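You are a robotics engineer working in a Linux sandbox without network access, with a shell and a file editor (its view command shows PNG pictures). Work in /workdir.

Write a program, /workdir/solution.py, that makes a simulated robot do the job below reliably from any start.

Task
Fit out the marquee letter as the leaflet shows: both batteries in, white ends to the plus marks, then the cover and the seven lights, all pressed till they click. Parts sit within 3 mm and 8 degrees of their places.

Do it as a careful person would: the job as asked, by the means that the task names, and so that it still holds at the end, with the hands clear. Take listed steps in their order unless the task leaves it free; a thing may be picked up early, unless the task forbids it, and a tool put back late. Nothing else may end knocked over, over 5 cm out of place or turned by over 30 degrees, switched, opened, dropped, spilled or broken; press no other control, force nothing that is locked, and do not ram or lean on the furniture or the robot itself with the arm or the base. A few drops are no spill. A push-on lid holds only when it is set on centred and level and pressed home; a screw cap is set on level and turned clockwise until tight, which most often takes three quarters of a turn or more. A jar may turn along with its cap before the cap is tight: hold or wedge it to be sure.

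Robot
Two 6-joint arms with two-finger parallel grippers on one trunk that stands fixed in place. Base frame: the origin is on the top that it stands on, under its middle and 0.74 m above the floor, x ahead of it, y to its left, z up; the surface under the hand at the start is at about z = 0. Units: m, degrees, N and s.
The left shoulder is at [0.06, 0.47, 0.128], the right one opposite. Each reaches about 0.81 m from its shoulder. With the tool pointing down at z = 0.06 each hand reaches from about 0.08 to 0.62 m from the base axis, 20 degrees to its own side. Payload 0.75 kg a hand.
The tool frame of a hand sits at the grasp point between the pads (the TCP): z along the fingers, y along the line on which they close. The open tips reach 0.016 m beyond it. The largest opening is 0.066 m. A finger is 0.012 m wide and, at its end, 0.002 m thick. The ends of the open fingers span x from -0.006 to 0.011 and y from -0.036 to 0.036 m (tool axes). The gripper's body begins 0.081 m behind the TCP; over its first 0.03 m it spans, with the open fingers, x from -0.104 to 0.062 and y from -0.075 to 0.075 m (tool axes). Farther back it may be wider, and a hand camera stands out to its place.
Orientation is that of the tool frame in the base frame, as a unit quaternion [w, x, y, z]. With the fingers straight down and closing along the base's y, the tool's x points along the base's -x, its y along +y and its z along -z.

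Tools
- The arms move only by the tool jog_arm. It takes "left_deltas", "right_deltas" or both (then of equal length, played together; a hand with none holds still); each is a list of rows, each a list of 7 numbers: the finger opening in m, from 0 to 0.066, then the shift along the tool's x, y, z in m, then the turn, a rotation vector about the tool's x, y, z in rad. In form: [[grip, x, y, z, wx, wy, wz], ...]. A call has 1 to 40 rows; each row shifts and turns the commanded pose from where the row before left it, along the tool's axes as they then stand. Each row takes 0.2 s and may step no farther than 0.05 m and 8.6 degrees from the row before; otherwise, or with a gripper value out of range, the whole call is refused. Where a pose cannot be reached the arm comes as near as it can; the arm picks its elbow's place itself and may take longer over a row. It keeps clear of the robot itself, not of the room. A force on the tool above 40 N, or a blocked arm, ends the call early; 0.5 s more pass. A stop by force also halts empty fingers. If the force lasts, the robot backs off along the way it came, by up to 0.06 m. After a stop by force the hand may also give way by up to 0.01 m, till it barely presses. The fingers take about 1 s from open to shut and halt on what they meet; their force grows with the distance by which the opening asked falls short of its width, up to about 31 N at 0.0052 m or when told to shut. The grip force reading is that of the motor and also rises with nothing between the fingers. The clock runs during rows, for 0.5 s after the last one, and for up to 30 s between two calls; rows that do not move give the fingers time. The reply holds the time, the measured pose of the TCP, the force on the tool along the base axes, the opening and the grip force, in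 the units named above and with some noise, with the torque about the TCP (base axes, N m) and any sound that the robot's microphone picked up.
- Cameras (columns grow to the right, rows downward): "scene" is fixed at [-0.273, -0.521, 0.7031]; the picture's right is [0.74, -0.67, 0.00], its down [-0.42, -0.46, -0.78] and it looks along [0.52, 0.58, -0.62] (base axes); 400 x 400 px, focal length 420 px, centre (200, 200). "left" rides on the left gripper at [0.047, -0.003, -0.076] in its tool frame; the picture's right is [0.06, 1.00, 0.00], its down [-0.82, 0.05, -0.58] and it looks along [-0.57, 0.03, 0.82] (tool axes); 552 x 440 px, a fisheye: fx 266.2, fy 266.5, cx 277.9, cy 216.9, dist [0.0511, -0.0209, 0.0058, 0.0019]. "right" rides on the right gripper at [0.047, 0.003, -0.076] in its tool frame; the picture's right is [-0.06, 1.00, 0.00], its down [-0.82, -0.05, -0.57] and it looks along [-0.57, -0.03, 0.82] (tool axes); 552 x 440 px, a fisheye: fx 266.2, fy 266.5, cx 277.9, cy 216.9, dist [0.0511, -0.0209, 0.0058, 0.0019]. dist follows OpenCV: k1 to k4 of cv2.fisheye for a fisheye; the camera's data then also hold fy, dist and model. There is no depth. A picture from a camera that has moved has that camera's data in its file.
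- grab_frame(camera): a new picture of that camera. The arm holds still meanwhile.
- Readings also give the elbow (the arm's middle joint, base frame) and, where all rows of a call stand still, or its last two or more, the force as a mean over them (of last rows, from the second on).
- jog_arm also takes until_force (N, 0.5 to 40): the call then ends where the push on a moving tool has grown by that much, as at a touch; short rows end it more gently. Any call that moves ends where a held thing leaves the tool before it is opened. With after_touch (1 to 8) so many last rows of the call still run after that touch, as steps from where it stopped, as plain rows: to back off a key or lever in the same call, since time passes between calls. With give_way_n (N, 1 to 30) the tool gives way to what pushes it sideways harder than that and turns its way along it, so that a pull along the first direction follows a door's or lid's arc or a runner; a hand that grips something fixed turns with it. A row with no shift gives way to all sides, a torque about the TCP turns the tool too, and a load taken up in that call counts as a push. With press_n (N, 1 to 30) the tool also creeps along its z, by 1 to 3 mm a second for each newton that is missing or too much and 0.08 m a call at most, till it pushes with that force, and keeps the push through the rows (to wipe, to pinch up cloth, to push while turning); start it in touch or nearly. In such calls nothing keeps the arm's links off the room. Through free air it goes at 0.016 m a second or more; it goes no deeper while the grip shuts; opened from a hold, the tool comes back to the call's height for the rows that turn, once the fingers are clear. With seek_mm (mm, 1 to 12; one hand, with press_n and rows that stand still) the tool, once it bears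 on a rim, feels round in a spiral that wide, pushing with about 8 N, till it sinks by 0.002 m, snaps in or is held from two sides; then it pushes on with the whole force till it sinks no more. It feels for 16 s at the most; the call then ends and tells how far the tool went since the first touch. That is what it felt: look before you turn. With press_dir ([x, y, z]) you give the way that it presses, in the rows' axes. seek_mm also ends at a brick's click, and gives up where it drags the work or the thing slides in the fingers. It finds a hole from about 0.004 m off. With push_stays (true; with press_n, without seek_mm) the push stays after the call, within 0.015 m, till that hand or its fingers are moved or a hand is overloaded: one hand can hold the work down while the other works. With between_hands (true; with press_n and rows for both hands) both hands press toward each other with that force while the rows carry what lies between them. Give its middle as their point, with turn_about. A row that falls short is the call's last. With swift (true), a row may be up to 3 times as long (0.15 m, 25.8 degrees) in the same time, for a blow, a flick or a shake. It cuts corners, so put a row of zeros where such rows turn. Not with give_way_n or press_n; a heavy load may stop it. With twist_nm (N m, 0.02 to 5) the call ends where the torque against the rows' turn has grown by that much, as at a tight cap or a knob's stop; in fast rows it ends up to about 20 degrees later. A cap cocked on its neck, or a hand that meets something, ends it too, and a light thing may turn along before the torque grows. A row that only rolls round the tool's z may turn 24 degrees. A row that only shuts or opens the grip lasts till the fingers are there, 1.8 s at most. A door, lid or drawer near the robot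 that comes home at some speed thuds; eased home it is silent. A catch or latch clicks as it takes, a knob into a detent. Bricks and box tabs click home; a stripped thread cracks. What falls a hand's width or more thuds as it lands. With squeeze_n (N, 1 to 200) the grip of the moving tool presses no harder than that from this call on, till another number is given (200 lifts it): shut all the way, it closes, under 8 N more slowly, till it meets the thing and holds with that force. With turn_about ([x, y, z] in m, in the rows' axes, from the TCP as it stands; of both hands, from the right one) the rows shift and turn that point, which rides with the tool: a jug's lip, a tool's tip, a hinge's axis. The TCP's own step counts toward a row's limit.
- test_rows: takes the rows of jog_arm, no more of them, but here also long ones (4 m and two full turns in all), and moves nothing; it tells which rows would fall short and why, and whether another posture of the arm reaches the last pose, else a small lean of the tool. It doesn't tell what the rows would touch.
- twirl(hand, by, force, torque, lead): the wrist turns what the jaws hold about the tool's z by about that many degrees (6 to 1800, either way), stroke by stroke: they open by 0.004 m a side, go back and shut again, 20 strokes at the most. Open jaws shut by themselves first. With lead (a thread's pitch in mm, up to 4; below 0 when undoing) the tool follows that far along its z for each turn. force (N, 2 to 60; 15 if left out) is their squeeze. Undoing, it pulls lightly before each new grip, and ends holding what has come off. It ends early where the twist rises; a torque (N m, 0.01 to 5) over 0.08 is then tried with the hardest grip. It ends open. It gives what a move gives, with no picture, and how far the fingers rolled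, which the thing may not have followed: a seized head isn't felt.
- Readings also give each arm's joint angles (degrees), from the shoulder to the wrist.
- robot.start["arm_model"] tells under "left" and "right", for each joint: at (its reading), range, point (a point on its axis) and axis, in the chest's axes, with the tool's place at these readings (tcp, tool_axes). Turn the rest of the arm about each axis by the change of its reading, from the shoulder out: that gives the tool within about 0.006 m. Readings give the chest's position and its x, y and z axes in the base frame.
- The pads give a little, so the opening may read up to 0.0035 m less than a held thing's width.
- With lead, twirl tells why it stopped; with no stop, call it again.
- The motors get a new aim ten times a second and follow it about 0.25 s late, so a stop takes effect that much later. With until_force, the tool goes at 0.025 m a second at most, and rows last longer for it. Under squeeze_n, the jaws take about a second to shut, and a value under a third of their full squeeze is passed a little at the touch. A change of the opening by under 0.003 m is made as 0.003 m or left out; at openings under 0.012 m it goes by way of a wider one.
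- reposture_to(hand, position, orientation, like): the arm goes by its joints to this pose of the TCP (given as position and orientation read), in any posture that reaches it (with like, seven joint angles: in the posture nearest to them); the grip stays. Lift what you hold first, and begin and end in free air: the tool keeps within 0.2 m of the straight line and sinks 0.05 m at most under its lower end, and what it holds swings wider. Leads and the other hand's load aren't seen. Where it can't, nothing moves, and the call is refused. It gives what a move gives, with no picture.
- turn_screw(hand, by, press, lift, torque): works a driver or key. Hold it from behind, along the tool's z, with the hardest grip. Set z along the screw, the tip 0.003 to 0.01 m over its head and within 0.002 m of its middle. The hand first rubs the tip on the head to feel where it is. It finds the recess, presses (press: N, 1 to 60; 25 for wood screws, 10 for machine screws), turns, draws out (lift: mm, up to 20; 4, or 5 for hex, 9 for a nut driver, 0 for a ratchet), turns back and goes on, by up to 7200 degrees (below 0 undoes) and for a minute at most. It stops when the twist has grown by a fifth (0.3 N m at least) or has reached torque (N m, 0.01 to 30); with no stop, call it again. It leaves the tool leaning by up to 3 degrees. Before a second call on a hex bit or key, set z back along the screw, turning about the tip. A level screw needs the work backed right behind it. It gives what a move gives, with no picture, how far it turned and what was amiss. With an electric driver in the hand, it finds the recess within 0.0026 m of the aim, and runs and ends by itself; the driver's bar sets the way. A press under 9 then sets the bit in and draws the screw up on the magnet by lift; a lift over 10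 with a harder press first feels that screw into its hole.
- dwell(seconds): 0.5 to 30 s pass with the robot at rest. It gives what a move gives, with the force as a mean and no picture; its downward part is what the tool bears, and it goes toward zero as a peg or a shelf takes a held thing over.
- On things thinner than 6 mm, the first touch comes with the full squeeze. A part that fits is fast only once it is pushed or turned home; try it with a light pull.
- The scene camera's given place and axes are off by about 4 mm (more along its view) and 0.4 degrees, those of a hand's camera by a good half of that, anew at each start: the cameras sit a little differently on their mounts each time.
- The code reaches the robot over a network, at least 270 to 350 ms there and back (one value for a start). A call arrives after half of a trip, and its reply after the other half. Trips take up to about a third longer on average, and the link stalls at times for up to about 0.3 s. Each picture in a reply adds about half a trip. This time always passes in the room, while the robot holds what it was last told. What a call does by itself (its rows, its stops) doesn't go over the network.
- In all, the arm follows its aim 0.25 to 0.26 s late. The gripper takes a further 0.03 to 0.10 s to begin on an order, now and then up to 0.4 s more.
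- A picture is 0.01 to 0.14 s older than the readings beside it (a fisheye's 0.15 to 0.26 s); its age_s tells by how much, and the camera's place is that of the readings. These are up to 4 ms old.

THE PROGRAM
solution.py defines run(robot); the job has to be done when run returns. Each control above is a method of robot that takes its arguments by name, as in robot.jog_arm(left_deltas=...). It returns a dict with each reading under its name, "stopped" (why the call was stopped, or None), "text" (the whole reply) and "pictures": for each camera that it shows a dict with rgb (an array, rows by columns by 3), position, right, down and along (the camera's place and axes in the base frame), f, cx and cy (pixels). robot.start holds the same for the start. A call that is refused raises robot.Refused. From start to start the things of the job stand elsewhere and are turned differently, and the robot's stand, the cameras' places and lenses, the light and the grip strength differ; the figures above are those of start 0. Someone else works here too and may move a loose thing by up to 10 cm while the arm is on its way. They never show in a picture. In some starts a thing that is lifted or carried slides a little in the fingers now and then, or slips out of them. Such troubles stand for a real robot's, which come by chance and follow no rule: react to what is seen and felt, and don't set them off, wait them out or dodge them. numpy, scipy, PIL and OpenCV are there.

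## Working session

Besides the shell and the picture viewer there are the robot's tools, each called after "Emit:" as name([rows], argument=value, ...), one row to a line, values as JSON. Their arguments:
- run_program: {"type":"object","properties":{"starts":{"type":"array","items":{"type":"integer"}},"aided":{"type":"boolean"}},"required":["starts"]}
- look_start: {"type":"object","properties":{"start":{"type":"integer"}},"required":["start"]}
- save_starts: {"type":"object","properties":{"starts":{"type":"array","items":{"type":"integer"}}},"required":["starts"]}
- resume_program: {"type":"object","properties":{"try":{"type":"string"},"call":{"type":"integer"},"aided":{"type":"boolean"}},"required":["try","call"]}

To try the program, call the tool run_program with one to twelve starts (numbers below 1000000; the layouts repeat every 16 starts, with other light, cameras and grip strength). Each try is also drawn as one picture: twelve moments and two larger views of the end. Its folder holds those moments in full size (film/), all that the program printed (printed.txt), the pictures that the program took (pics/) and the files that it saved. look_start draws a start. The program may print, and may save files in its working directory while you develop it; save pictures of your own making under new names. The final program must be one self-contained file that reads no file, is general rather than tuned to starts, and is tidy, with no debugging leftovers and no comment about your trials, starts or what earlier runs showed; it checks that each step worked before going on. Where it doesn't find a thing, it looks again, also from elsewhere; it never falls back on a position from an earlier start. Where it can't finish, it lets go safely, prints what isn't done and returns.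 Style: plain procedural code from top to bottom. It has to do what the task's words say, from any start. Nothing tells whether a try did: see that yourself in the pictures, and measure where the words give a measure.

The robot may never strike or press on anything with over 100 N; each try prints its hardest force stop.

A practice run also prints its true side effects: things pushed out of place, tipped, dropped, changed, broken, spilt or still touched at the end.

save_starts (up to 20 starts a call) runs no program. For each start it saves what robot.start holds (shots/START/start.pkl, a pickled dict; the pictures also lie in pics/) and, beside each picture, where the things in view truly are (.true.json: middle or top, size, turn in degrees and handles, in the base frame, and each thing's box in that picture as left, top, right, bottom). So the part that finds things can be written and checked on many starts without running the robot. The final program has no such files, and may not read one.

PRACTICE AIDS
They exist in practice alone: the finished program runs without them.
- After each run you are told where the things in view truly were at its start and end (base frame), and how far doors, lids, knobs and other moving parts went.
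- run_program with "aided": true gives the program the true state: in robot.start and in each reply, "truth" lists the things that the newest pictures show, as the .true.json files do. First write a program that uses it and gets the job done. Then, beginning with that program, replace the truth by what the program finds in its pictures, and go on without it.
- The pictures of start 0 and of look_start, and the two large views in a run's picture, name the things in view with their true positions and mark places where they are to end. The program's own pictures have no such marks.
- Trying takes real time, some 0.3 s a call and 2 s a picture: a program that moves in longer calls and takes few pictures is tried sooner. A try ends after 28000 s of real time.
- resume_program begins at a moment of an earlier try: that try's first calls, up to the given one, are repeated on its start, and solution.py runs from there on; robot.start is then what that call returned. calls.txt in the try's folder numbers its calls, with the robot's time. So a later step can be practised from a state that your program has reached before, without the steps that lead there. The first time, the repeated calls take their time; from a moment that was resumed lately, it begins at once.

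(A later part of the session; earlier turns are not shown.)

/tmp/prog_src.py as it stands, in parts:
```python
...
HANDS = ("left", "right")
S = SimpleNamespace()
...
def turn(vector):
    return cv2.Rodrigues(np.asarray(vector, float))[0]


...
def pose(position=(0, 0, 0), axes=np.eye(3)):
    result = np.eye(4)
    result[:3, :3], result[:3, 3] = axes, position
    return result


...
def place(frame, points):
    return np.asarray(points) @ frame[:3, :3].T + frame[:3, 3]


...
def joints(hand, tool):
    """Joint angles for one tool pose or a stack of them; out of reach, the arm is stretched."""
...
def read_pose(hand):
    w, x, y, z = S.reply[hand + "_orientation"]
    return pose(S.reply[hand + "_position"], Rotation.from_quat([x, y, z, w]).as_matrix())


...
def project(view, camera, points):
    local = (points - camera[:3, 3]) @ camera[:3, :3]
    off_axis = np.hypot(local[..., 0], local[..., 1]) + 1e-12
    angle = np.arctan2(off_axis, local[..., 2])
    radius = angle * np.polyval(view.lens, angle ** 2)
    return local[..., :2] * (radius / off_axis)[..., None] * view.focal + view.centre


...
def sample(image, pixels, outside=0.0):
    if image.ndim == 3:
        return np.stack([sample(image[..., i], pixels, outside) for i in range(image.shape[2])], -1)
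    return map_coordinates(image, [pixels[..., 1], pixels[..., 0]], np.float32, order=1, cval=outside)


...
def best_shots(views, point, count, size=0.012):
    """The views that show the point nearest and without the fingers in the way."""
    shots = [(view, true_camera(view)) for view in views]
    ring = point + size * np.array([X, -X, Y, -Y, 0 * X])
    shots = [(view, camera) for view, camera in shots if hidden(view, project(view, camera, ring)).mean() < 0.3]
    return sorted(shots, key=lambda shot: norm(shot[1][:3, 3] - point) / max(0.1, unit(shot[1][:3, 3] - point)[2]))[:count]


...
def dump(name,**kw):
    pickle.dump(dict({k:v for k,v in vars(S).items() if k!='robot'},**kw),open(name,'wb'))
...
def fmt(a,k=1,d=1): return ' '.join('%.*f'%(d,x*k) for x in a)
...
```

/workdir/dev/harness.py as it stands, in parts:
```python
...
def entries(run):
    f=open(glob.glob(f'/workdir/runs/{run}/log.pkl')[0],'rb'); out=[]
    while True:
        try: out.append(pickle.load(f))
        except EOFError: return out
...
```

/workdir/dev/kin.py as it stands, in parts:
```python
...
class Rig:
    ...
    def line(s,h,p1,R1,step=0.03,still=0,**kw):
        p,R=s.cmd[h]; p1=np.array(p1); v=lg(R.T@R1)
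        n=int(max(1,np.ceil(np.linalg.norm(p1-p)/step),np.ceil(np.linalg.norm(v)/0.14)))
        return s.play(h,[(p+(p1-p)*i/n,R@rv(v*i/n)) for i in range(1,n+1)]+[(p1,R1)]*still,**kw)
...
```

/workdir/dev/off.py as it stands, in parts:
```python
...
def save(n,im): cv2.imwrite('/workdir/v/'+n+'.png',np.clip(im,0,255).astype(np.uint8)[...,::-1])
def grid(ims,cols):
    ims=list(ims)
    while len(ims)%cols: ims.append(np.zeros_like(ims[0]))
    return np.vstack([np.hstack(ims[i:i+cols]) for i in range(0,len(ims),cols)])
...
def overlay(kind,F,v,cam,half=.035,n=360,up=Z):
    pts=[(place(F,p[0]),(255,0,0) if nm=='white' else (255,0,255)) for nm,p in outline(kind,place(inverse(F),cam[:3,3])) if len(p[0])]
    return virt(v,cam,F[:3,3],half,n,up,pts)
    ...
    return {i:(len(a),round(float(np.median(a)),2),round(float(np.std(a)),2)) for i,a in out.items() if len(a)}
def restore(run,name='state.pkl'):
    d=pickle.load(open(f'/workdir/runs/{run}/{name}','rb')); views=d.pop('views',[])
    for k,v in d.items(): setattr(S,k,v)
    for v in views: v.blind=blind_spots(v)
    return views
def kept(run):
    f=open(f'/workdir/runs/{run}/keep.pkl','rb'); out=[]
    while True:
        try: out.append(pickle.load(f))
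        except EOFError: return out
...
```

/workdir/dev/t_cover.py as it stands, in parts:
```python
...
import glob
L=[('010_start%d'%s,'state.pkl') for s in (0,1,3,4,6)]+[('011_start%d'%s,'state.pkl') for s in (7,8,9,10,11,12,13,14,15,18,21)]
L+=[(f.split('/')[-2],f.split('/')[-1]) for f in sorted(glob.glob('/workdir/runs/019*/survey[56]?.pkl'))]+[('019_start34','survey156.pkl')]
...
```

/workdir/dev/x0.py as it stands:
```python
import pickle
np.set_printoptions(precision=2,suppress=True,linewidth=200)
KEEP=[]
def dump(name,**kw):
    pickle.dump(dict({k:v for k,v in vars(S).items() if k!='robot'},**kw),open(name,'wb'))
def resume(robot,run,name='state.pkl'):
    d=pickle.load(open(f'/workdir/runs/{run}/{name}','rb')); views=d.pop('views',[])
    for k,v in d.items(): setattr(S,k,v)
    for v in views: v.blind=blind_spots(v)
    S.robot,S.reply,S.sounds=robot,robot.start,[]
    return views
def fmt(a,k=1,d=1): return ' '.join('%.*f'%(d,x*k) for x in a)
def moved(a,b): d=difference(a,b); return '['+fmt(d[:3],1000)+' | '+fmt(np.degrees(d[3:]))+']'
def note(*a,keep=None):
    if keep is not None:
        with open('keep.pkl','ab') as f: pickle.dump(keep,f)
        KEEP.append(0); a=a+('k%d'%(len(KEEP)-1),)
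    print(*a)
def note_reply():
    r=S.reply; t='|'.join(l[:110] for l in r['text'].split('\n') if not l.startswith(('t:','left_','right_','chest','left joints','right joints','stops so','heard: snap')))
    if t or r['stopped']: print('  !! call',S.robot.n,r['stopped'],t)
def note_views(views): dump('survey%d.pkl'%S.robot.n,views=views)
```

```bash
cd /workdir; cat > /tmp/c.py <<'E'
import sys; sys.path.insert(0,'/workdir/dev')
from off import *
import harness
E=harness.entries('019_start39'); restore('019_start39')
for i in (319,320,321,322,323,327,331):
    n,kw,r=E[i]
    if n=='jog_arm': print(i,r['right_joint angles'],np.round(r['right_position'],4),[l for l in r['text'].split('\n') if 'reach' in l][:1])
S.reply=E[323][2]; print(np.degrees(joints('right',read_pose('right'))))
print(E[0][2]['arm_model']['right']['range'])
E
python /tmp/c.py; grep -n -B8 -A3 "fingers missed" runs/019_start35/out.txt | cut -c1-200;  grep -n -B7 -A1 "did not" runs/019_start44/out.txt | cut -c1-200
```

```text
319 [6.7, -28.7, 0.0, 153.3, 40.7, 44.0, 111.0] [ 0.26 -0.36  0.08] []
321 [8.7, -24.3, 0.0, 154.9, 45.6, 36.3, 107.5] [ 0.27 -0.35  0.06] []
322 [9.6, -23.2, 0.0, 155.6, 47.4, 34.5, 106.0] [ 0.27 -0.35  0.06] ["right hand out of reach, approached as far as the arm can: row 1 (row 1: the arm would meet the robot's body; short by 0.006 m and 0.0 degrees)"]
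323 [10.0, -23.0, 0.0, 155.7, 47.7, 34.2, 106.0] [ 0.27 -0.35  0.06] ["right hand out of reach, approached as far as the arm can: row 1 (row 1: the arm would meet the robot's body; short by 0.013 m and 0.0 degrees)"]
327 [10.1, -23.0, 0.0, 155.8, 47.7, 34.1, 106.0] [ 0.27 -0.35  0.06] ["right hand out of reach, approached as far as the arm can: row 1 (row 1: the arm would meet the robot's body; short by 0.012 m and 0.0 degrees)"]
331 [10.1, -23.0, 0.0, 155.9, 47.7, 34.1, 106.0] [ 0.27 -0.35  0.06] ["right hand out of reach, approached as far as the arm can: row 1 (row 1: the arm would meet the robot's body; short by 0.012 m and 0.0 degrees)"]
[ 10.02 -23.06 155.67  47.5   34.22 106.24]
[[-175.0, 175.0], [-104.0, 70.0], [0.0, 0.0], [2.0, 178.0], [-175.0, 175.0], [-105.0, 126.0], [-175.0, 175.0]]
11-approach 9 0.7 0.4 -0.6 a0.6
12-push 6.8:3 6.4:4 5.7:4 4.8:5 4.7:8 2.7:6 1.8:8 side -0.5 -0.5 ['heard: snap']
13-again 0.73 [-0.5 -0.1 -0.1 | -2.0 -0.0 -0.6] k3
14-seated [0.3 -0.2 1.0 | -2.5 -10.3 0.1]
15-===== battery left cost 2.8 RELAY call 94
16-refit 0.96 [-0.2 -0.1 -0.6 | 0.4 -1.0 -0.0] k4
17-approach 5 -0.1 -0.3 -0.2 a0.7
18-grip 0.0
19:the fingers missed the battery part
20-survey [('bat', '301 256 18'), ('cov', '366 188 16'), ('blu', '275 -123 22'), ('gre', '283 -238 41'), ('gre', '273 -288 22'), ('yel', '140 -252 12'), ('yel', '198 -228 23'), ('yel', '355 -223 23'),
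21-===== battery left cost 1.6 direct call 127
22-refit 0.88 [0.3 -0.1 -0.2 | -0.2 0.5 0.0] k5
69-approach 9 -1.2 1.3 -1.9 a2.1
70-grip 19.1
71-in hand 0.46 [1.2 1.5 0.6 | 0.2 0.0 0.5] loose 0.62 [3.4 1.2 -2.6 | 0.0 0.4 0.0] k22
72-SLID 0.62 [3.4 1.2 -2.6 | 0.0 0.4 0.0]
73-rest 300 1.405772055950461
74-approach 9 0.3 0.2 0.4 a1.0
75-again 0.44 [1.5 -3.2 -1.1 | 4.2 0.1 -9.0] k23
76:the green part did not stay where it was laid
77-survey [('gre', '214 134 22'), ('yel', '114 -261 22'), ('yel', '307 -130 22'), ('yel', '272 -274 22'), ('yel', '76 -184 14')]
--
123-approach 5 -0.5 -0.3 -0.3 a0.7
124-push 9.4:2 7.2:4 6.1:6 5.8:7 4.2:5 3.5:9 2.7:10 2.3:10 2.1:11 -1.0:10 side -0.8 0.2 ['heard: snap']
125-again 0.66 [-1.1 0.0 0.9 | -5.7 0.3 -0.3] k39
126-seated [-1.6 -0.2 0.1 | -3.9 -5.3 -111.0]
127-===== yellow right cost 3.5 direct call 490
128-refit 0.97 [-0.0 -0.6 -0.4 | 0.8 -0.7 -0.2] k40
129-approach 9 -1.4 -2.5 -2.8 a1.2
130:the fingers did not get round the yellow part
131-survey [('yel', '306 -130 22')]
```

```bash
cd /workdir; cat > /tmp/c.py <<'E'
import sys; sys.path.insert(0,'/workdir/dev')
from off import *
import harness
E=harness.entries('019_start44'); restore('019_start44')
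def show(E,rng,hand):
  prev=None
  for i in rng:
    n,kw,r=E[i]
    if n=='jog_arm' and hand+'_deltas' in kw:
        S.reply=r; P=read_pose(hand); rows=np.array(kw[hand+'_deltas'])
        if prev is not None: print(i,len(rows),'cmd',fmt(prev[:3,:3]@rows[:,1:4].sum(0),1000),'got',fmt(P[:3,3]-prev[:3,3],1000),'q',fmt(r[hand+'_joint angles']),'F',fmt(r[hand+'_contact_force'],1,0))
        prev=P
    else: print(i,n)
show(E,range(491,507),'right')
ims=[]
for run,i in (('019_start35',4),('019_start35',5),('019_start44',40),('019_start44',21),('019_start44',22),('019_start44',23)):
    v,cam,kind,F=kept(run)[i][:4]; ims.append(overlay(kind,F,v,cam,.055,380,up=-cam[:3,1]))
save('a',grid(ims,3))
E
python /tmp/c.py
```

```text
492 grab_frame
493 4 cmd 5.8 11.9 -14.8 got 5.4 14.5 -7.6 q 59.9 4.3 0.0 121.8 -16.5 29.0 -162.8 F -1 -3 1
494 4 cmd 3.0 0.1 -16.3 got 3.8 4.9 -11.0 q 59.7 6.4 0.0 121.8 -17.7 26.2 -161.6 F 1 0 2
495 3 cmd 0.7 -2.2 -12.7 got 0.1 -1.8 -12.5 q 59.5 7.8 0.0 123.0 -19.3 23.6 -160.2 F 0 1 2
496 3 cmd 1.5 1.6 -5.4 got 0.5 0.1 -7.6 q 59.4 8.9 0.0 123.1 -19.7 22.9 -159.7 F -0 -2 2
497 3 cmd 1.9 2.6 -1.2 got 0.2 -0.7 -5.6 q 59.3 9.8 0.0 123.0 -19.9 22.7 -159.6 F -2 -4 1
498 3 cmd 2.5 4.0 1.7 got 3.3 4.5 2.9 q 59.2 10.1 0.0 121.8 -19.3 23.2 -159.9 F -3 -4 1
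499 3 cmd -0.8 -0.5 -1.2 got 0.2 0.2 0.1 q 59.2 10.2 0.0 121.8 -19.4 23.2 -159.9 F -1 -2 2
500 3 cmd -1.1 -0.7 -1.3 got 0.7 1.2 0.5 q 59.2 10.2 0.0 121.8 -19.8 22.9 -159.7 F -0 1 2
501 3 cmd -1.9 -1.8 -1.7 got 0.1 -0.5 -0.7 q 59.2 10.2 0.0 122.1 -20.5 22.4 -158.8 F 0 2 1
502 3 cmd -2.2 -1.1 -1.0 got -1.9 -3.1 -3.4 q 59.3 10.2 0.0 122.8 -21.1 22.0 -157.9 F 2 1 1
503 3 cmd -0.3 2.0 2.4 got -1.6 -0.5 -0.5 q 59.5 10.2 0.0 122.8 -21.0 22.4 -157.9 F 1 1 -1
504 10 cmd -13.3 -18.1 50.9 got -13.5 -16.0 49.9 q 60.6 0.6 0.0 123.9 -18.0 30.9 -160.3 F 3 4 -1
505 8 cmd 66.4 -22.1 127.0 got 57.3 -35.3 120.2 q 53.5 -2.5 0.0 101.4 -16.1 63.9 -145.8 F -0 0 -3
506 grab_frame
```

View /workdir/v/a.png

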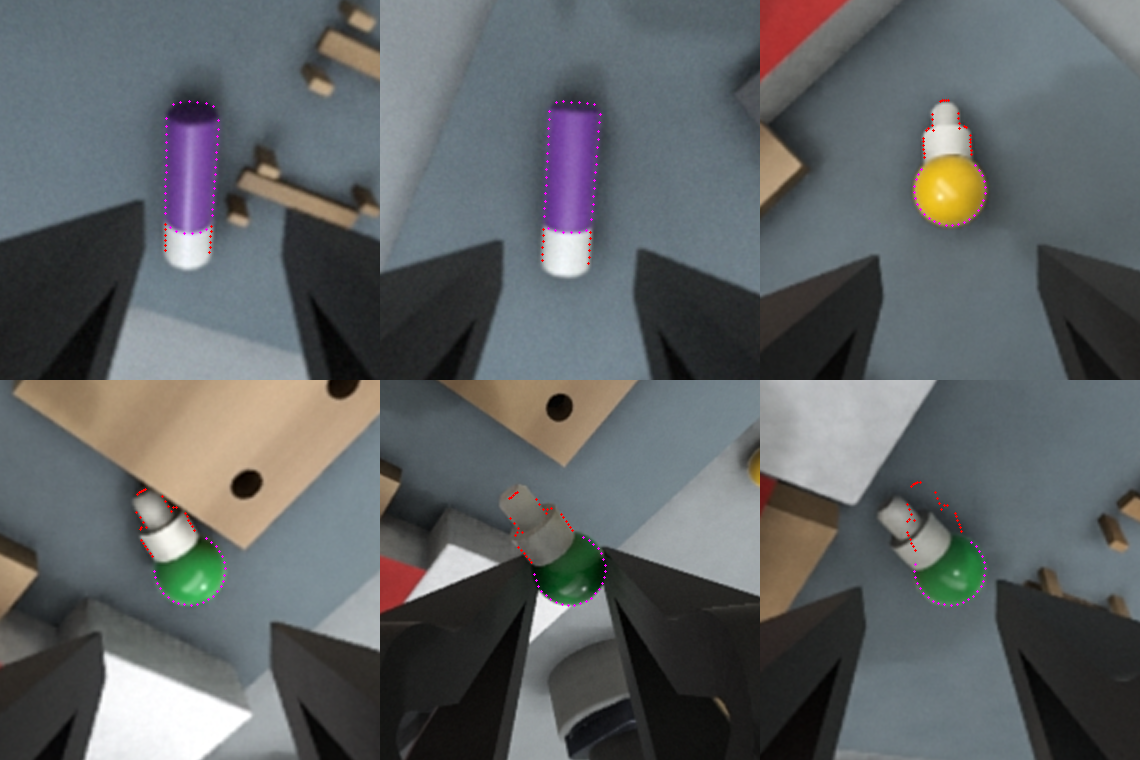

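```bash
cd /workdir; sed -n '/===== cover/,/===== blue/p' runs/019_start39/out.txt | cut -c1-220; sed -n '/===== cover/,/===== blue/p' runs/019_start32/out.txt | cut -c1-220;  for s in 35 36 44; do sed -n '/===== cover/,/===== blue/p' runs/019_start$s/out.txt | grep "^push\|^put\|^appr" | cut -c1-220; done; cat > /tmp/c.py <<'E'
import sys; sys.path.insert(0,'/workdir/dev')
from off import *
K=kept('019_start35'); print(K[4][3][:3,3],K[5][3][:3,3])
ims=[]
L=[('010_start%d'%s,'state.pkl') for s in (0,1,3,4,6)]+[('011_start%d'%s,'state.pkl') for s in (7,8,9,10,11,12,13,14,15,18,21)]
for run,name in L:
    views=restore(run,name); c=place(S.letter,[BOX_X,0,.04]); v,cam=best_shots(views,c,1,.04)[0]
    s=np.linspace(.05,-.05,200); P=place(S.letter,np.stack(np.broadcast_arrays(BOX_X+s[:,None]*.8,s[None,:]*1.1,.04),-1))
    im=np.ascontiguousarray(255*(sample(v.rgb,project(v,cam,P))/255)**.6); cv2.putText(im,run[9:],(3,14),0,.5,(255,0,0),1); ims.append(im)
save('a',grid(ims,6))
E
python /tmp/c.py
```

```text
===== cover left cost 0.1 direct call 136
refit 0.95 [-0.1 0.0 1.4 | 0.5 0.1 0.1] k8
approach 9 0.2 0.1 0.7 a0.5
grip 11.8
in hand 0.98 [0.2 0.1 0.5 | 0.3 -0.4 -0.2] loose 0.98 [0.2 0.1 0.8 | 0.1 -0.5 -0.2] k9
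in hand 0.98 [-0.1 -0.0 0.2 | 0.0 0.0 -0.0] loose 0.98 [-0.1 -0.0 0.3 | -0.1 0.0 -0.0] k10
local [-0.2 0.1 -0.5 | -0.0 -0.2 0.1]
put -79 40 58 0 82 11 z 0.01 -0.00 -1.00
approach 9 1.1 -3.4 3.3 a0.9
push 11.5:2 9.2:2 6.6:2 4.3:8 3.1:11 3.2:7 2.9:9 2.9:10 2.9:11 2.9:14 2.9:15 2.9:18 2.9:21 2.9:20 2.8:23 2.8:22 2.7:28 2.8:27 2.7:25 2.5:30 side -0.5 0.1 []
in hand 0.48 [-0.4 -0.1 -0.0 | 0.2 -0.6 0.5] loose 0.58 [-0.6 -0.0 -0.8 | 0.3 -4.9 -0.1] k11
SLID 0.77 [4.6 -0.1 -0.3 | -0.1 -4.1 0.5]
in hand 0.50 [0.3 0.0 -0.0 | -0.0 -0.3 -0.4] loose 0.54 [0.6 0.0 -0.1 | 0.0 -1.0 -0.4] k12
SLID 0.98 [-5.2 0.1 -0.6 | 0.3 -0.7 -0.6]
local [-0.5 0.1 -0.4 | -0.1 -0.2 0.0]
put -80 45 49 1 91 11 z 0.01 0.08 -1.00
approach 9 0.7 -3.0 4.4 a1.9
push 10.3:2 8.5:1 5.5:2 5.0:9 4.9:9 3.6:6 3.6:6 3.1:10 2.9:15 2.9:12 2.9:16 2.9:16 2.8:21 2.9:19 2.8:25 2.8:25 2.8:29 2.9:25 2.8:32 2.6:31 side 0.4 -0.8 []
in hand 0.48 [-0.2 -0.0 -0.1 | -0.0 -0.4 0.7] loose 0.82 [2.7 0.2 -1.5 | 0.4 -8.9 -0.2] k13
SLID 0.82 [2.7 0.2 -1.5 | 0.4 -8.9 -0.2]
in hand 0.51 [-0.2 -0.0 -0.0 | -0.2 0.5 0.1] loose 0.94 [-2.9 -0.0 0.7 | -0.1 5.5 0.0] k14
SLID 0.94 [-2.9 -0.0 0.7 | -0.1 5.5 0.0]
local [-0.2 -0.0 -0.4 | 0.1 -0.1 -0.0]
put None
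in hand 1.00 [-0.0 -0.0 0.0 | -0.0 -0.0 -0.0] loose 1.00 [-0.0 -0.0 0.1 | -0.1 -0.1 -0.0] k15
local [-0.0 -0.5 -0.4 | 0.0 -0.1 0.0]
put -80 49 42 2 97 11 z 0.02 0.14 -0.99
approach 9 0.6 -0.7 6.5 a0.2
push 14.6:1 10.8:2 10.2:2 7.4:2 5.5:6 5.1:8 4.9:5 4.8:9 3.7:6 3.2:10 3.2:10 3.1:16 3.0:13 3.0:18 2.9:18 2.8:21 2.7:24 2.3:24 2.2:24 1.9:22 1.6:32 side 0.1 -2.9 []
in hand 0.83 [-0.5 0.0 -0.6 | -0.4 -0.3 0.2] loose 0.94 [-0.2 -0.1 -1.9 | -0.5 -4.4 0.1] k16
local [-0.3 0.3 -0.1 | 0.0 -0.0 -0.1]
approach 5 0.8 -0.0 -0.1 a1.2
push 7.0:3 3.7:2 2.0:1 0.3:2 -0.9:10 -0.9:8 -0.9:11 -1.0:13 -1.6:14 -2.1:18 side 1.0 -0.4 ['heard: snap']
again 0.62 [0.4 -0.2 -0.7 | -0.8 0.2 0.2] k17
seated [0.6 0.0 1.4 | -1.2 -0.2 0.1]
===== blue right cost 3.1 direct call 286
===== cover left cost 0.1 direct call 125
refit 0.67 [0.4 0.0 2.4 | -1.1 -0.1 0.4] k8
approach 5 -0.1 0.4 0.5 a1.2
grip 11.9
in hand 0.98 [-0.5 -0.1 0.3 | 0.7 0.7 0.2] loose 0.98 [-0.6 -0.1 0.5 | 0.5 0.8 0.2] k9
in hand 0.94 [0.0 0.0 0.1 | 0.2 0.2 0.0] loose 0.94 [0.0 0.0 0.2 | 0.2 0.2 0.0] k10
local [0.1 -1.1 -0.4 | -0.0 -0.1 0.3]
put -73 29 78 1 72 17 z 0.03 -0.03 -1.00
approach 9 0.0 -0.2 -0.6 a0.3
push 8.4:1 7.6:1 6.0:4 5.7:6 5.5:6 5.0:7 4.6:10 3.0:11 2.9:14 2.8:14 2.6:18 2.5:18 2.4:21 2.4:23 2.3:21 2.2:26 2.0:29 side 1.4 -1.0 []
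in hand 0.76 [1.6 0.1 0.2 | 0.3 -1.0 -0.3] loose 0.82 [1.7 0.1 -0.8 | 0.0 -5.9 -0.5] k11
local [0.3 -0.8 -0.0 | 0.0 -0.0 0.2]
approach 9 1.4 -3.4 4.6 a0.4
push 12.2:1 9.0:2 7.9:1 5.6:2 4.5:2 2.2:3 1.9:6 1.8:8 1.7:11 -1.1:9 -1.2:14 -1.1:14 -1.2:14 -2.2:18 side -0.4 0.5 ['heard: snap']
again 0.72 [0.1 -0.2 -0.4 | 4.2 1.3 -0.3] k12
seated [1.3 -0.2 1.8 | 2.8 1.5 -0.3]
===== blue right cost 0.7 direct call 200
approach 5 0.2 0.5 -1.0 a1.4
put -72 31 75 -1 73 18 z 0.00 -0.03 -1.00
approach 6 -0.1 -0.7 0.7 a0.4
push 8.7:2 5.6:2 3.7:2 2.4:2 0.2:8 0.0:11 0.0:11 0.0:11 0.0:13 -0.1:14 -0.8:18 side 0.2 0.7 ['heard: snap']
approach 9 -0.6 -0.0 1.1 a0.8
put -77 20 91 1 70 12 z 0.01 0.02 -1.00
approach 7 -0.4 0.6 -0.8 a0.4
push 6.3:2 3.9:3 3.4:7 2.6:9 2.5:8 2.3:10 2.2:14 2.0:16 1.0:15 side 1.4 -0.1 ['heard: snap']
approach 5 0.3 -0.7 -0.6 a1.0
put -78 25 85 -1 66 14 z -0.00 -0.08 -1.00
approach 7 -0.7 -0.2 -0.3 a0.7
push 6.2:1 5.0:2 3.8:2 1.8:2 0.1:4 -0.1:5 -0.3:10 -0.4:10 -0.6:13 -0.7:15 -0.8:15 -1.5:19 side 1.9 0.8 ['heard: snap']
[0.22 0.21 0.02] [0.3  0.26 0.02]
```

View /workdir/v/a.png

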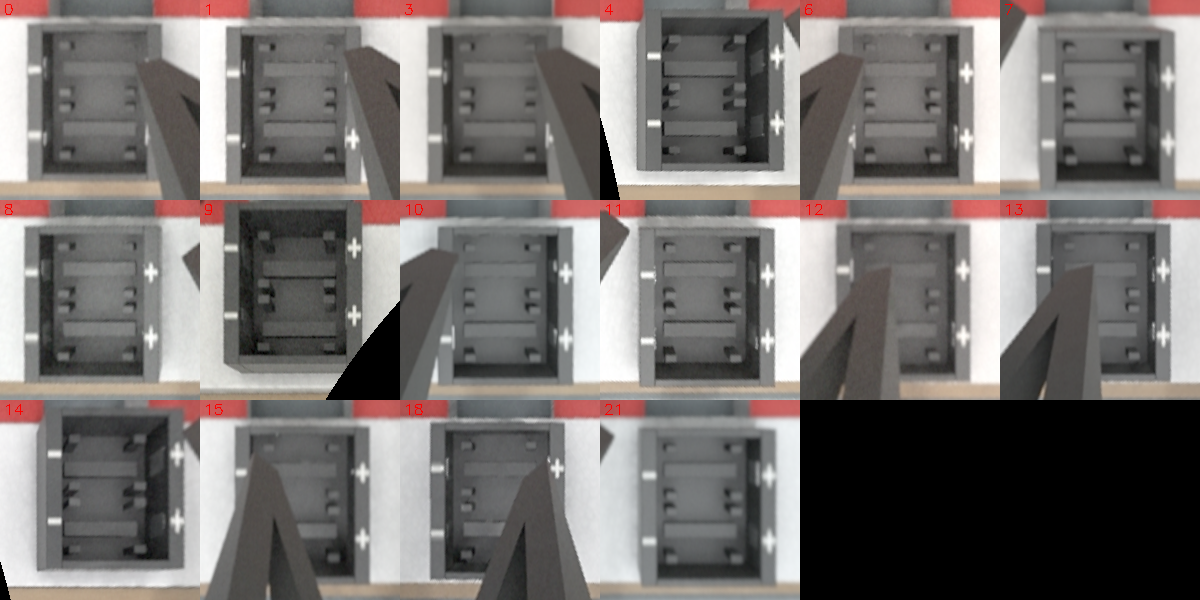

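```bash
cd /workdir; cat > dev/t_aim.py <<'E'
import sys; sys.path.insert(0,'/workdir/dev')
from off import *
import harness
def track(run):
    E=harness.entries(run); restore(run); S.reply=E[0][2]; aim={h:read_pose(h) for h in HANDS}; out=[]
    for i,(n,kw,r) in enumerate(E):
        if n!='jog_arm': continue
        S.reply=r
        for h in HANDS:
            if h+'_deltas' in kw:
                rows=np.array(kw[h+'_deltas'])
                for row in rows: aim[h]=aim[h]@pose(row[1:4],turn(row[4:]))
                P=read_pose(h); out.append(dict(i=i,h=h,rows=rows,aim=aim[h].copy(),P=P,qa=np.degrees(joints(h,aim[h])),q=np.degrees(joints(h,P)),t=r['t'],F=r[h+'_contact_force'],text=r['text']))
    return out
if __name__=='__main__':
    O=track(sys.argv[1]); prev={}
    for o in O:
        p=prev.get(o['h']); prev[o['h']]=o
        if int(sys.argv[2])<=o['i']<=int(sys.argv[3]) and p:
            print(o['i'],len(o['rows']),'cmd',fmt(o['aim'][:3,3]-p['aim'][:3,3],1000),'got',fmt(o['P'][:3,3]-p['P'][:3,3],1000),'| dqa',fmt(o['qa']-p['qa'],1,2),'| dq',fmt(o['q']-p['q'],1,2),'| lag',fmt(o['qa']-o['q'],1,2))
E
python dev/t_aim.py 019_start39 150 166; python dev/t_aim.py 019_start39 187 203;  python dev/t_aim.py 019_start39 225 243
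```

```text
150 4 cmd 0.0 0.0 0.0 got 0.3 -0.5 -0.1 | dqa 0.00 0.00 0.00 0.00 0.00 0.00 | dq -0.02 0.04 -0.04 0.02 -0.11 -0.03 | lag -0.59 -0.12 -0.50 -0.58 -0.04 -0.11
151 9 cmd 3.1 -2.2 63.4 got 1.6 -1.9 54.7 | dqa 0.05 -5.29 -4.99 0.04 8.34 -0.03 | dq -0.13 -4.17 -4.94 0.09 8.60 -0.17 | lag -0.41 -1.24 -0.55 -0.64 -0.30 0.03
153 13 cmd -156.9 -170.9 25.7 got -154.1 -174.0 31.4 | dqa -26.69 17.76 -33.60 1.20 16.19 -14.36 | dq -26.89 17.13 -33.98 1.37 16.52 -13.87 | lag -0.22 -0.61 -0.17 -0.81 -0.62 -0.47
155 4 cmd -2.3 -16.9 -19.6 got -0.7 -16.6 -19.7 | dqa -0.14 5.15 -5.34 -1.15 0.87 -0.58 | dq -0.05 5.22 -5.47 -0.94 0.93 -0.54 | lag -0.30 -0.67 -0.04 -1.02 -0.68 -0.51
156 3 cmd -1.7 0.1 -6.3 got 0.6 -3.0 -1.8 | dqa -0.17 -0.02 1.24 -0.00 -1.21 -0.25 | dq 0.06 0.03 0.27 -0.14 -1.17 -0.16 | lag -0.53 -0.72 0.94 -0.88 -0.72 -0.59
157 3 cmd -2.3 3.5 -9.5 got -3.3 5.3 -18.6 | dqa -0.18 -0.81 3.27 0.00 -2.44 -0.33 | dq -0.25 -0.10 3.78 0.02 -2.57 -0.49 | lag -0.46 -1.43 0.43 -0.89 -0.60 -0.44
158 3 cmd 1.3 -1.9 6.0 got -0.5 1.4 2.6 | dqa 0.11 0.40 -1.86 -0.00 1.45 0.19 | dq -0.08 0.11 -0.67 0.14 1.19 -0.03 | lag -0.27 -1.14 -0.76 -1.04 -0.34 -0.21
159 3 cmd 1.8 -3.7 1.4 got 1.0 -4.8 8.7 | dqa 0.12 1.04 -2.13 -0.00 1.08 0.19 | dq 0.06 0.27 -2.19 -0.14 1.03 0.02 | lag -0.22 -0.37 -0.70 -0.91 -0.29 -0.05
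160 3 cmd 0.6 1.1 -9.3 got 0.2 -2.9 -4.7 | dqa 0.09 -0.09 1.94 0.01 -1.85 -0.02 | dq -0.08 0.07 0.76 0.12 -1.69 -0.11 | lag -0.05 -0.53 0.48 -1.02 -0.45 0.03
161 3 cmd 0.4 4.5 -4.7 got 1.1 5.3 -12.3 | dqa 0.13 -1.01 2.72 0.01 -1.71 0.02 | dq 0.27 -0.52 3.31 -0.11 -2.35 0.17 | lag -0.19 -1.02 -0.12 -0.90 0.19 -0.11
162 3 cmd -0.5 -0.6 7.7 got -0.3 0.9 4.0 | dqa -0.07 -0.08 -1.34 -0.01 1.42 0.02 | dq -0.06 0.05 -0.84 0.10 1.27 -0.15 | lag -0.20 -1.15 -0.61 -1.01 0.34 0.06
163 3 cmd -0.3 -1.8 3.8 got -0.3 0.5 6.3 | dqa -0.06 0.36 -1.38 -0.01 1.02 0.00 | dq 0.03 0.08 -1.34 -0.15 1.71 0.16 | lag -0.29 -0.86 -0.65 -0.87 -0.35 -0.10
164 3 cmd 0.0 -2.6 -2.4 got 0.5 -3.3 1.6 | dqa -0.04 0.75 -0.88 -0.00 0.13 -0.04 | dq -0.06 0.43 -1.08 0.14 0.21 -0.04 | lag -0.28 -0.54 -0.45 -1.01 -0.43 -0.09
165 3 cmd -0.6 0.8 -4.1 got 0.5 -2.3 -0.9 | dqa -0.04 -0.14 1.04 0.00 -0.90 -0.10 | dq 0.01 0.03 0.10 0.00 -0.80 -0.11 | lag -0.33 -0.71 0.49 -1.01 -0.53 -0.08
166 3 cmd -0.0 -0.0 -2.5 got 0.0 -0.6 -0.8 | dqa -0.00 0.07 0.35 0.00 -0.42 -0.03 | dq 0.04 -0.03 0.19 -0.13 -0.38 0.11 | lag -0.37 -0.61 0.65 -0.88 -0.57 -0.22
188 8 cmd 0.8 -1.7 46.2 got -0.3 -1.2 28.5 | dqa 0.04 -2.03 -5.23 0.00 5.31 -0.01 | dq -0.13 -0.20 -5.08 0.17 5.42 -0.14 | lag -0.26 -2.30 -0.35 -0.83 -0.46 -0.03
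189 4 cmd 0.4 15.0 6.8 got 0.0 13.9 11.0 | dqa 0.09 0.26 -1.66 0.65 5.83 0.43 | dq 0.01 -0.07 -1.75 0.71 5.74 0.18 | lag -0.18 -1.97 -0.26 -0.89 -0.36 0.22
191 4 cmd -0.8 -13.0 -14.6 got 0.7 -12.3 -2.7 | dqa -0.47 5.13 -6.38 0.41 2.44 0.39 | dq -0.37 3.81 -6.36 0.58 2.50 0.23 | lag -0.28 -0.64 -0.27 -1.06 -0.43 0.38
192 4 cmd -1.7 -0.0 -18.6 got -1.8 -2.5 -15.5 | dqa -0.18 -0.23 3.97 -0.05 -3.71 -0.48 | dq -0.24 -0.16 3.21 -0.02 -3.71 0.07 | lag -0.22 -0.72 0.49 -1.08 -0.43 -0.17
193 3 cmd 0.4 3.1 -8.0 got -0.5 3.4 -15.5 | dqa 0.09 -0.83 3.05 -0.00 -2.22 -0.08 | dq 0.01 -0.16 3.30 -0.02 -2.47 -0.10 | lag -0.14 -1.39 0.24 -1.07 -0.18 -0.15
194 3 cmd 1.2 -0.3 4.2 got -0.4 1.2 2.8 | dqa 0.12 0.09 -0.98 0.01 0.88 0.19 | dq -0.02 0.01 -0.53 0.01 0.93 -0.03 | lag 0.01 -1.31 -0.21 -1.07 -0.24 0.07
195 3 cmd 1.5 -1.8 -0.6 got 0.4 -1.7 2.6 | dqa 0.13 0.62 -1.01 0.01 0.38 0.16 | dq 0.00 0.22 -0.91 0.03 0.44 0.06 | lag 0.13 -0.91 -0.31 -1.09 -0.30 0.17
196 3 cmd 1.0 -0.1 -5.0 got 0.4 -1.6 -1.1 | dqa 0.10 0.14 0.69 0.01 -0.84 0.04 | dq 0.02 0.07 0.05 -0.01 -0.54 0.06 | lag 0.22 -0.83 0.33 -1.07 -0.60 0.15
197 3 cmd 0.6 1.7 -4.0 got 0.5 1.4 -7.4 | dqa 0.09 -0.40 1.50 0.00 -1.10 0.01 | dq 0.08 0.01 1.41 -0.02 -1.17 -0.04 | lag 0.23 -1.25 0.42 -1.04 -0.53 0.19
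198 3 cmd 0.3 0.4 3.5 got -0.1 1.1 -0.1 | dqa 0.04 -0.16 -0.38 0.00 0.53 0.08 | dq 0.02 -0.05 0.13 -0.02 0.18 -0.05 | lag 0.25 -1.36 -0.09 -1.02 -0.18 0.33
199 3 cmd 0.4 -0.8 3.7 got -0.2 1.9 1.5 | dqa 0.03 0.20 -1.06 0.01 0.86 0.10 | dq -0.01 -0.01 -0.22 0.05 0.80 0.04 | lag 0.28 -1.16 -0.92 -1.07 -0.12 0.38
200 3 cmd 0.6 -2.9 2.3 got 0.7 -3.7 9.4 | dqa 0.01 0.89 -2.08 0.01 1.18 0.10 | dq 0.04 0.22 -2.27 -0.08 1.31 0.12 | lag 0.25 -0.49 -0.73 -0.97 -0.24 0.36
201 3 cmd -0.3 0.8 -7.3 got 0.4 -1.8 -3.0 | dqa -0.02 -0.19 1.74 -0.01 -1.55 -0.14 | dq -0.02 -0.22 0.94 0.07 -1.48 0.04 | lag 0.25 -0.45 0.08 -1.05 -0.31 0.18
202 3 cmd -0.0 -0.0 -2.5 got 0.3 0.1 -3.1 | dqa -0.00 0.04 0.40 -0.00 -0.44 -0.04 | dq 0.03 0.04 0.53 0.00 -0.56 -0.02 | lag 0.21 -0.45 -0.05 -1.05 -0.19 0.17
203 3 cmd -0.1 -0.0 -3.1 got 0.0 -0.4 -1.8 | dqa -0.01 0.06 0.48 -0.00 -0.54 -0.05 | dq 0.01 -0.01 0.36 -0.04 -0.50 -0.03 | lag 0.20 -0.37 0.07 -1.01 -0.23 0.15
225 31 cmd -1.4 -5.3 4.9 got -2.7 -9.5 11.3 | dqa 1.88 -13.10 22.67 -5.84 -25.28 -176.79 | dq 1.63 -12.70 20.53 -5.67 -24.27 -176.78 | lag 0.36 -1.92 0.25 -1.06 -0.45 -0.02
227 31 cmd 1.4 27.1 -2.8 got 4.9 29.6 7.1 | dqa -1.71 12.67 -21.87 6.60 30.71 176.88 | dq -1.19 11.48 -21.40 6.29 30.73 176.50 | lag -0.16 -0.72 -0.22 -0.74 -0.48 0.37
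229 4 cmd -4.0 -19.3 -21.4 got -4.9 -18.6 -20.3 | dqa -0.87 7.19 -9.10 0.25 2.67 0.35 | dq -1.03 6.68 -8.39 0.44 2.31 0.24 | lag -0.00 -0.21 -0.93 -0.93 -0.12 0.48
230 3 cmd 1.1 -0.4 -7.6 got 0.6 -3.0 -3.9 | dqa 0.10 -0.00 1.47 -0.02 -1.47 -0.04 | dq 0.04 0.13 0.41 -0.11 -1.27 -0.00 | lag 0.07 -0.35 0.13 -0.84 -0.32 0.45
231 3 cmd 0.6 3.0 -8.7 got -0.4 3.2 -18.1 | dqa 0.11 -1.24 3.98 -0.04 -2.74 -0.16 | dq -0.04 -0.29 4.11 0.08 -2.93 0.00 | lag 0.22 -1.30 -0.00 -0.95 -0.12 0.29
232 3 cmd 1.4 -0.2 6.2 got 0.0 1.4 4.7 | dqa 0.14 0.23 -1.61 0.05 1.37 0.28 | dq 0.04 0.13 -1.09 -0.01 1.45 0.18 | lag 0.31 -1.20 -0.53 -0.89 -0.20 0.39
233 3 cmd 1.3 -2.0 -0.5 got 2.2 -2.6 4.6 | dqa 0.09 0.84 -1.48 0.03 0.63 0.16 | dq 0.18 0.64 -2.13 0.05 1.06 0.33 | lag 0.23 -1.00 0.13 -0.92 -0.63 0.22
234 3 cmd -1.2 0.6 -6.9 got 0.5 -1.3 -5.0 | dqa -0.11 -0.41 2.08 -0.05 -1.66 -0.27 | dq 0.04 -0.29 1.43 -0.08 -1.72 -0.05 | lag 0.08 -1.12 0.78 -0.89 -0.58 -0.00
235 3 cmd -1.5 2.3 -2.0 got -0.5 1.7 -6.7 | dqa -0.11 -0.93 2.12 -0.04 -1.18 -0.23 | dq 0.03 -0.60 2.41 -0.18 -1.76 -0.10 | lag -0.07 -1.45 0.50 -0.75 0.00 -0.14
236 3 cmd -0.8 0.8 4.7 got -0.1 0.4 0.0 | dqa -0.07 -0.30 -0.33 -0.00 0.64 -0.00 | dq -0.04 -0.07 0.15 0.09 -0.02 -0.04 | lag -0.09 -1.68 0.01 -0.84 0.66 -0.11
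237 3 cmd -0.7 0.3 4.7 got -0.3 1.6 2.3 | dqa -0.06 -0.13 -0.67 0.00 0.80 0.01 | dq -0.01 0.12 -0.59 0.05 1.04 -0.09 | lag -0.14 -1.92 -0.07 -0.89 0.41 -0.00
238 3 cmd -0.4 -1.5 2.6 got -0.3 1.2 7.1 | dqa -0.07 0.56 -1.53 0.01 0.97 0.02 | dq 0.03 0.02 -1.36 -0.06 1.70 -0.05 | lag -0.24 -1.39 -0.24 -0.82 -0.31 0.07
239 3 cmd -0.3 -3.1 -4.5 got 0.3 -3.4 1.9 | dqa -0.08 1.09 -1.19 -0.01 0.11 -0.07 | dq -0.03 0.44 -1.27 0.00 0.15 0.01 | lag -0.29 -0.73 -0.17 -0.83 -0.35 -0.02
240 3 cmd -0.0 -0.1 -2.5 got 0.4 -1.7 -0.9 | dqa -0.00 -0.02 0.51 -0.01 -0.49 -0.05 | dq -0.01 -0.01 0.13 0.04 -0.63 -0.04 | lag -0.29 -0.74 0.21 -0.88 -0.22 -0.02
241 3 cmd -0.2 0.1 -2.5 got -0.4 0.7 -3.8 | dqa -0.00 0.13 0.24 -0.05 -0.22 -0.02 | dq -0.05 -0.13 0.98 0.03 -0.70 0.03 | lag -0.25 -0.48 -0.53 -0.96 0.26 -0.07
242 3 cmd 0.1 -0.2 -2.5 got 0.1 -0.7 -0.6 | dqa -0.00 -0.12 0.68 0.03 -0.69 -0.08 | dq 0.01 0.06 -0.02 -0.04 -0.20 -0.01 | lag -0.26 -0.66 0.18 -0.89 -0.23 -0.15
243 3 cmd -0.2 0.1 -2.5 got 0.0 0.1 -2.8 | dqa -0.00 0.16 0.19 -0.06 -0.17 -0.01 | dq 0.02 0.09 0.38 -0.05 -0.37 0.05 | lag -0.28 -0.59 -0.01 -0.90 -0.04 -0.21
```

```bash
cd /workdir; cat > /tmp/c.py <<'E'
import sys; sys.path.insert(0,'/workdir/dev')
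from t_aim import *
import matplotlib
E
python /tmp/c.py 2>&1 | tail -1; cat > /tmp/c.py <<'E'
import sys; sys.path.insert(0,'/workdir/dev')
from t_aim import *
R=[]
for run in ('019_start32','019_start35','019_start36','019_start44','019_start39'):
    O=track(run); prev={}
    for o in O:
        p=prev.get(o['h']); prev[o['h']]=o
        if 'out of reach' in o['text']: break
        if p and len(o['rows'])==3 and abs(o['F'][2])<5 and abs(p['F'][2])<5:
            R.append(dict(run=run,h=o['h'],i=o['i'],lag0=p['qa']-p['q'],dqa=o['qa']-p['qa'],dq=o['q']-p['q'],q=o['q'],lag=o['qa']-o['q']))
pickle.dump(R,open('/tmp/R.pkl','wb')); print(len(R))
ims=[]
cols=[(255,0,0),(0,140,0),(0,0,255),(200,120,0),(160,0,160),(0,160,160),(0,0,0),(120,120,120),(255,100,180),(100,200,0)]
keys=sorted({(r['run'],r['h']) for r in R})
for j in range(6):
    im=np.full((400,400,3),255,np.uint8); k=66
    for g in range(-3,4): cv2.line(im,(200+g*k,0),(200+g*k,400),(220,220,220)); cv2.line(im,(0,200+g*k),(400,200+g*k),(220,220,220))
    for key,c in zip(keys,cols):
        rr=[r for r in R if (r['run'],r['h'])==key]; c0=np.median([r['lag'][j] for r in rr])
        for r in rr: cv2.circle(im,(int(200+k*(r['lag0'][j]+r['dqa'][j]-c0)),int(200-k*r['dq'][j])),1,c,-1)
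    cv2.putText(im,'j%d'%j,(5,15),0,.6,(0,0,0)); ims.append(im)
save('a',grid(ims,3))
E
python /tmp/c.py
```

```text
ModuleNotFoundError: No module named 'matplotlib'
995
```

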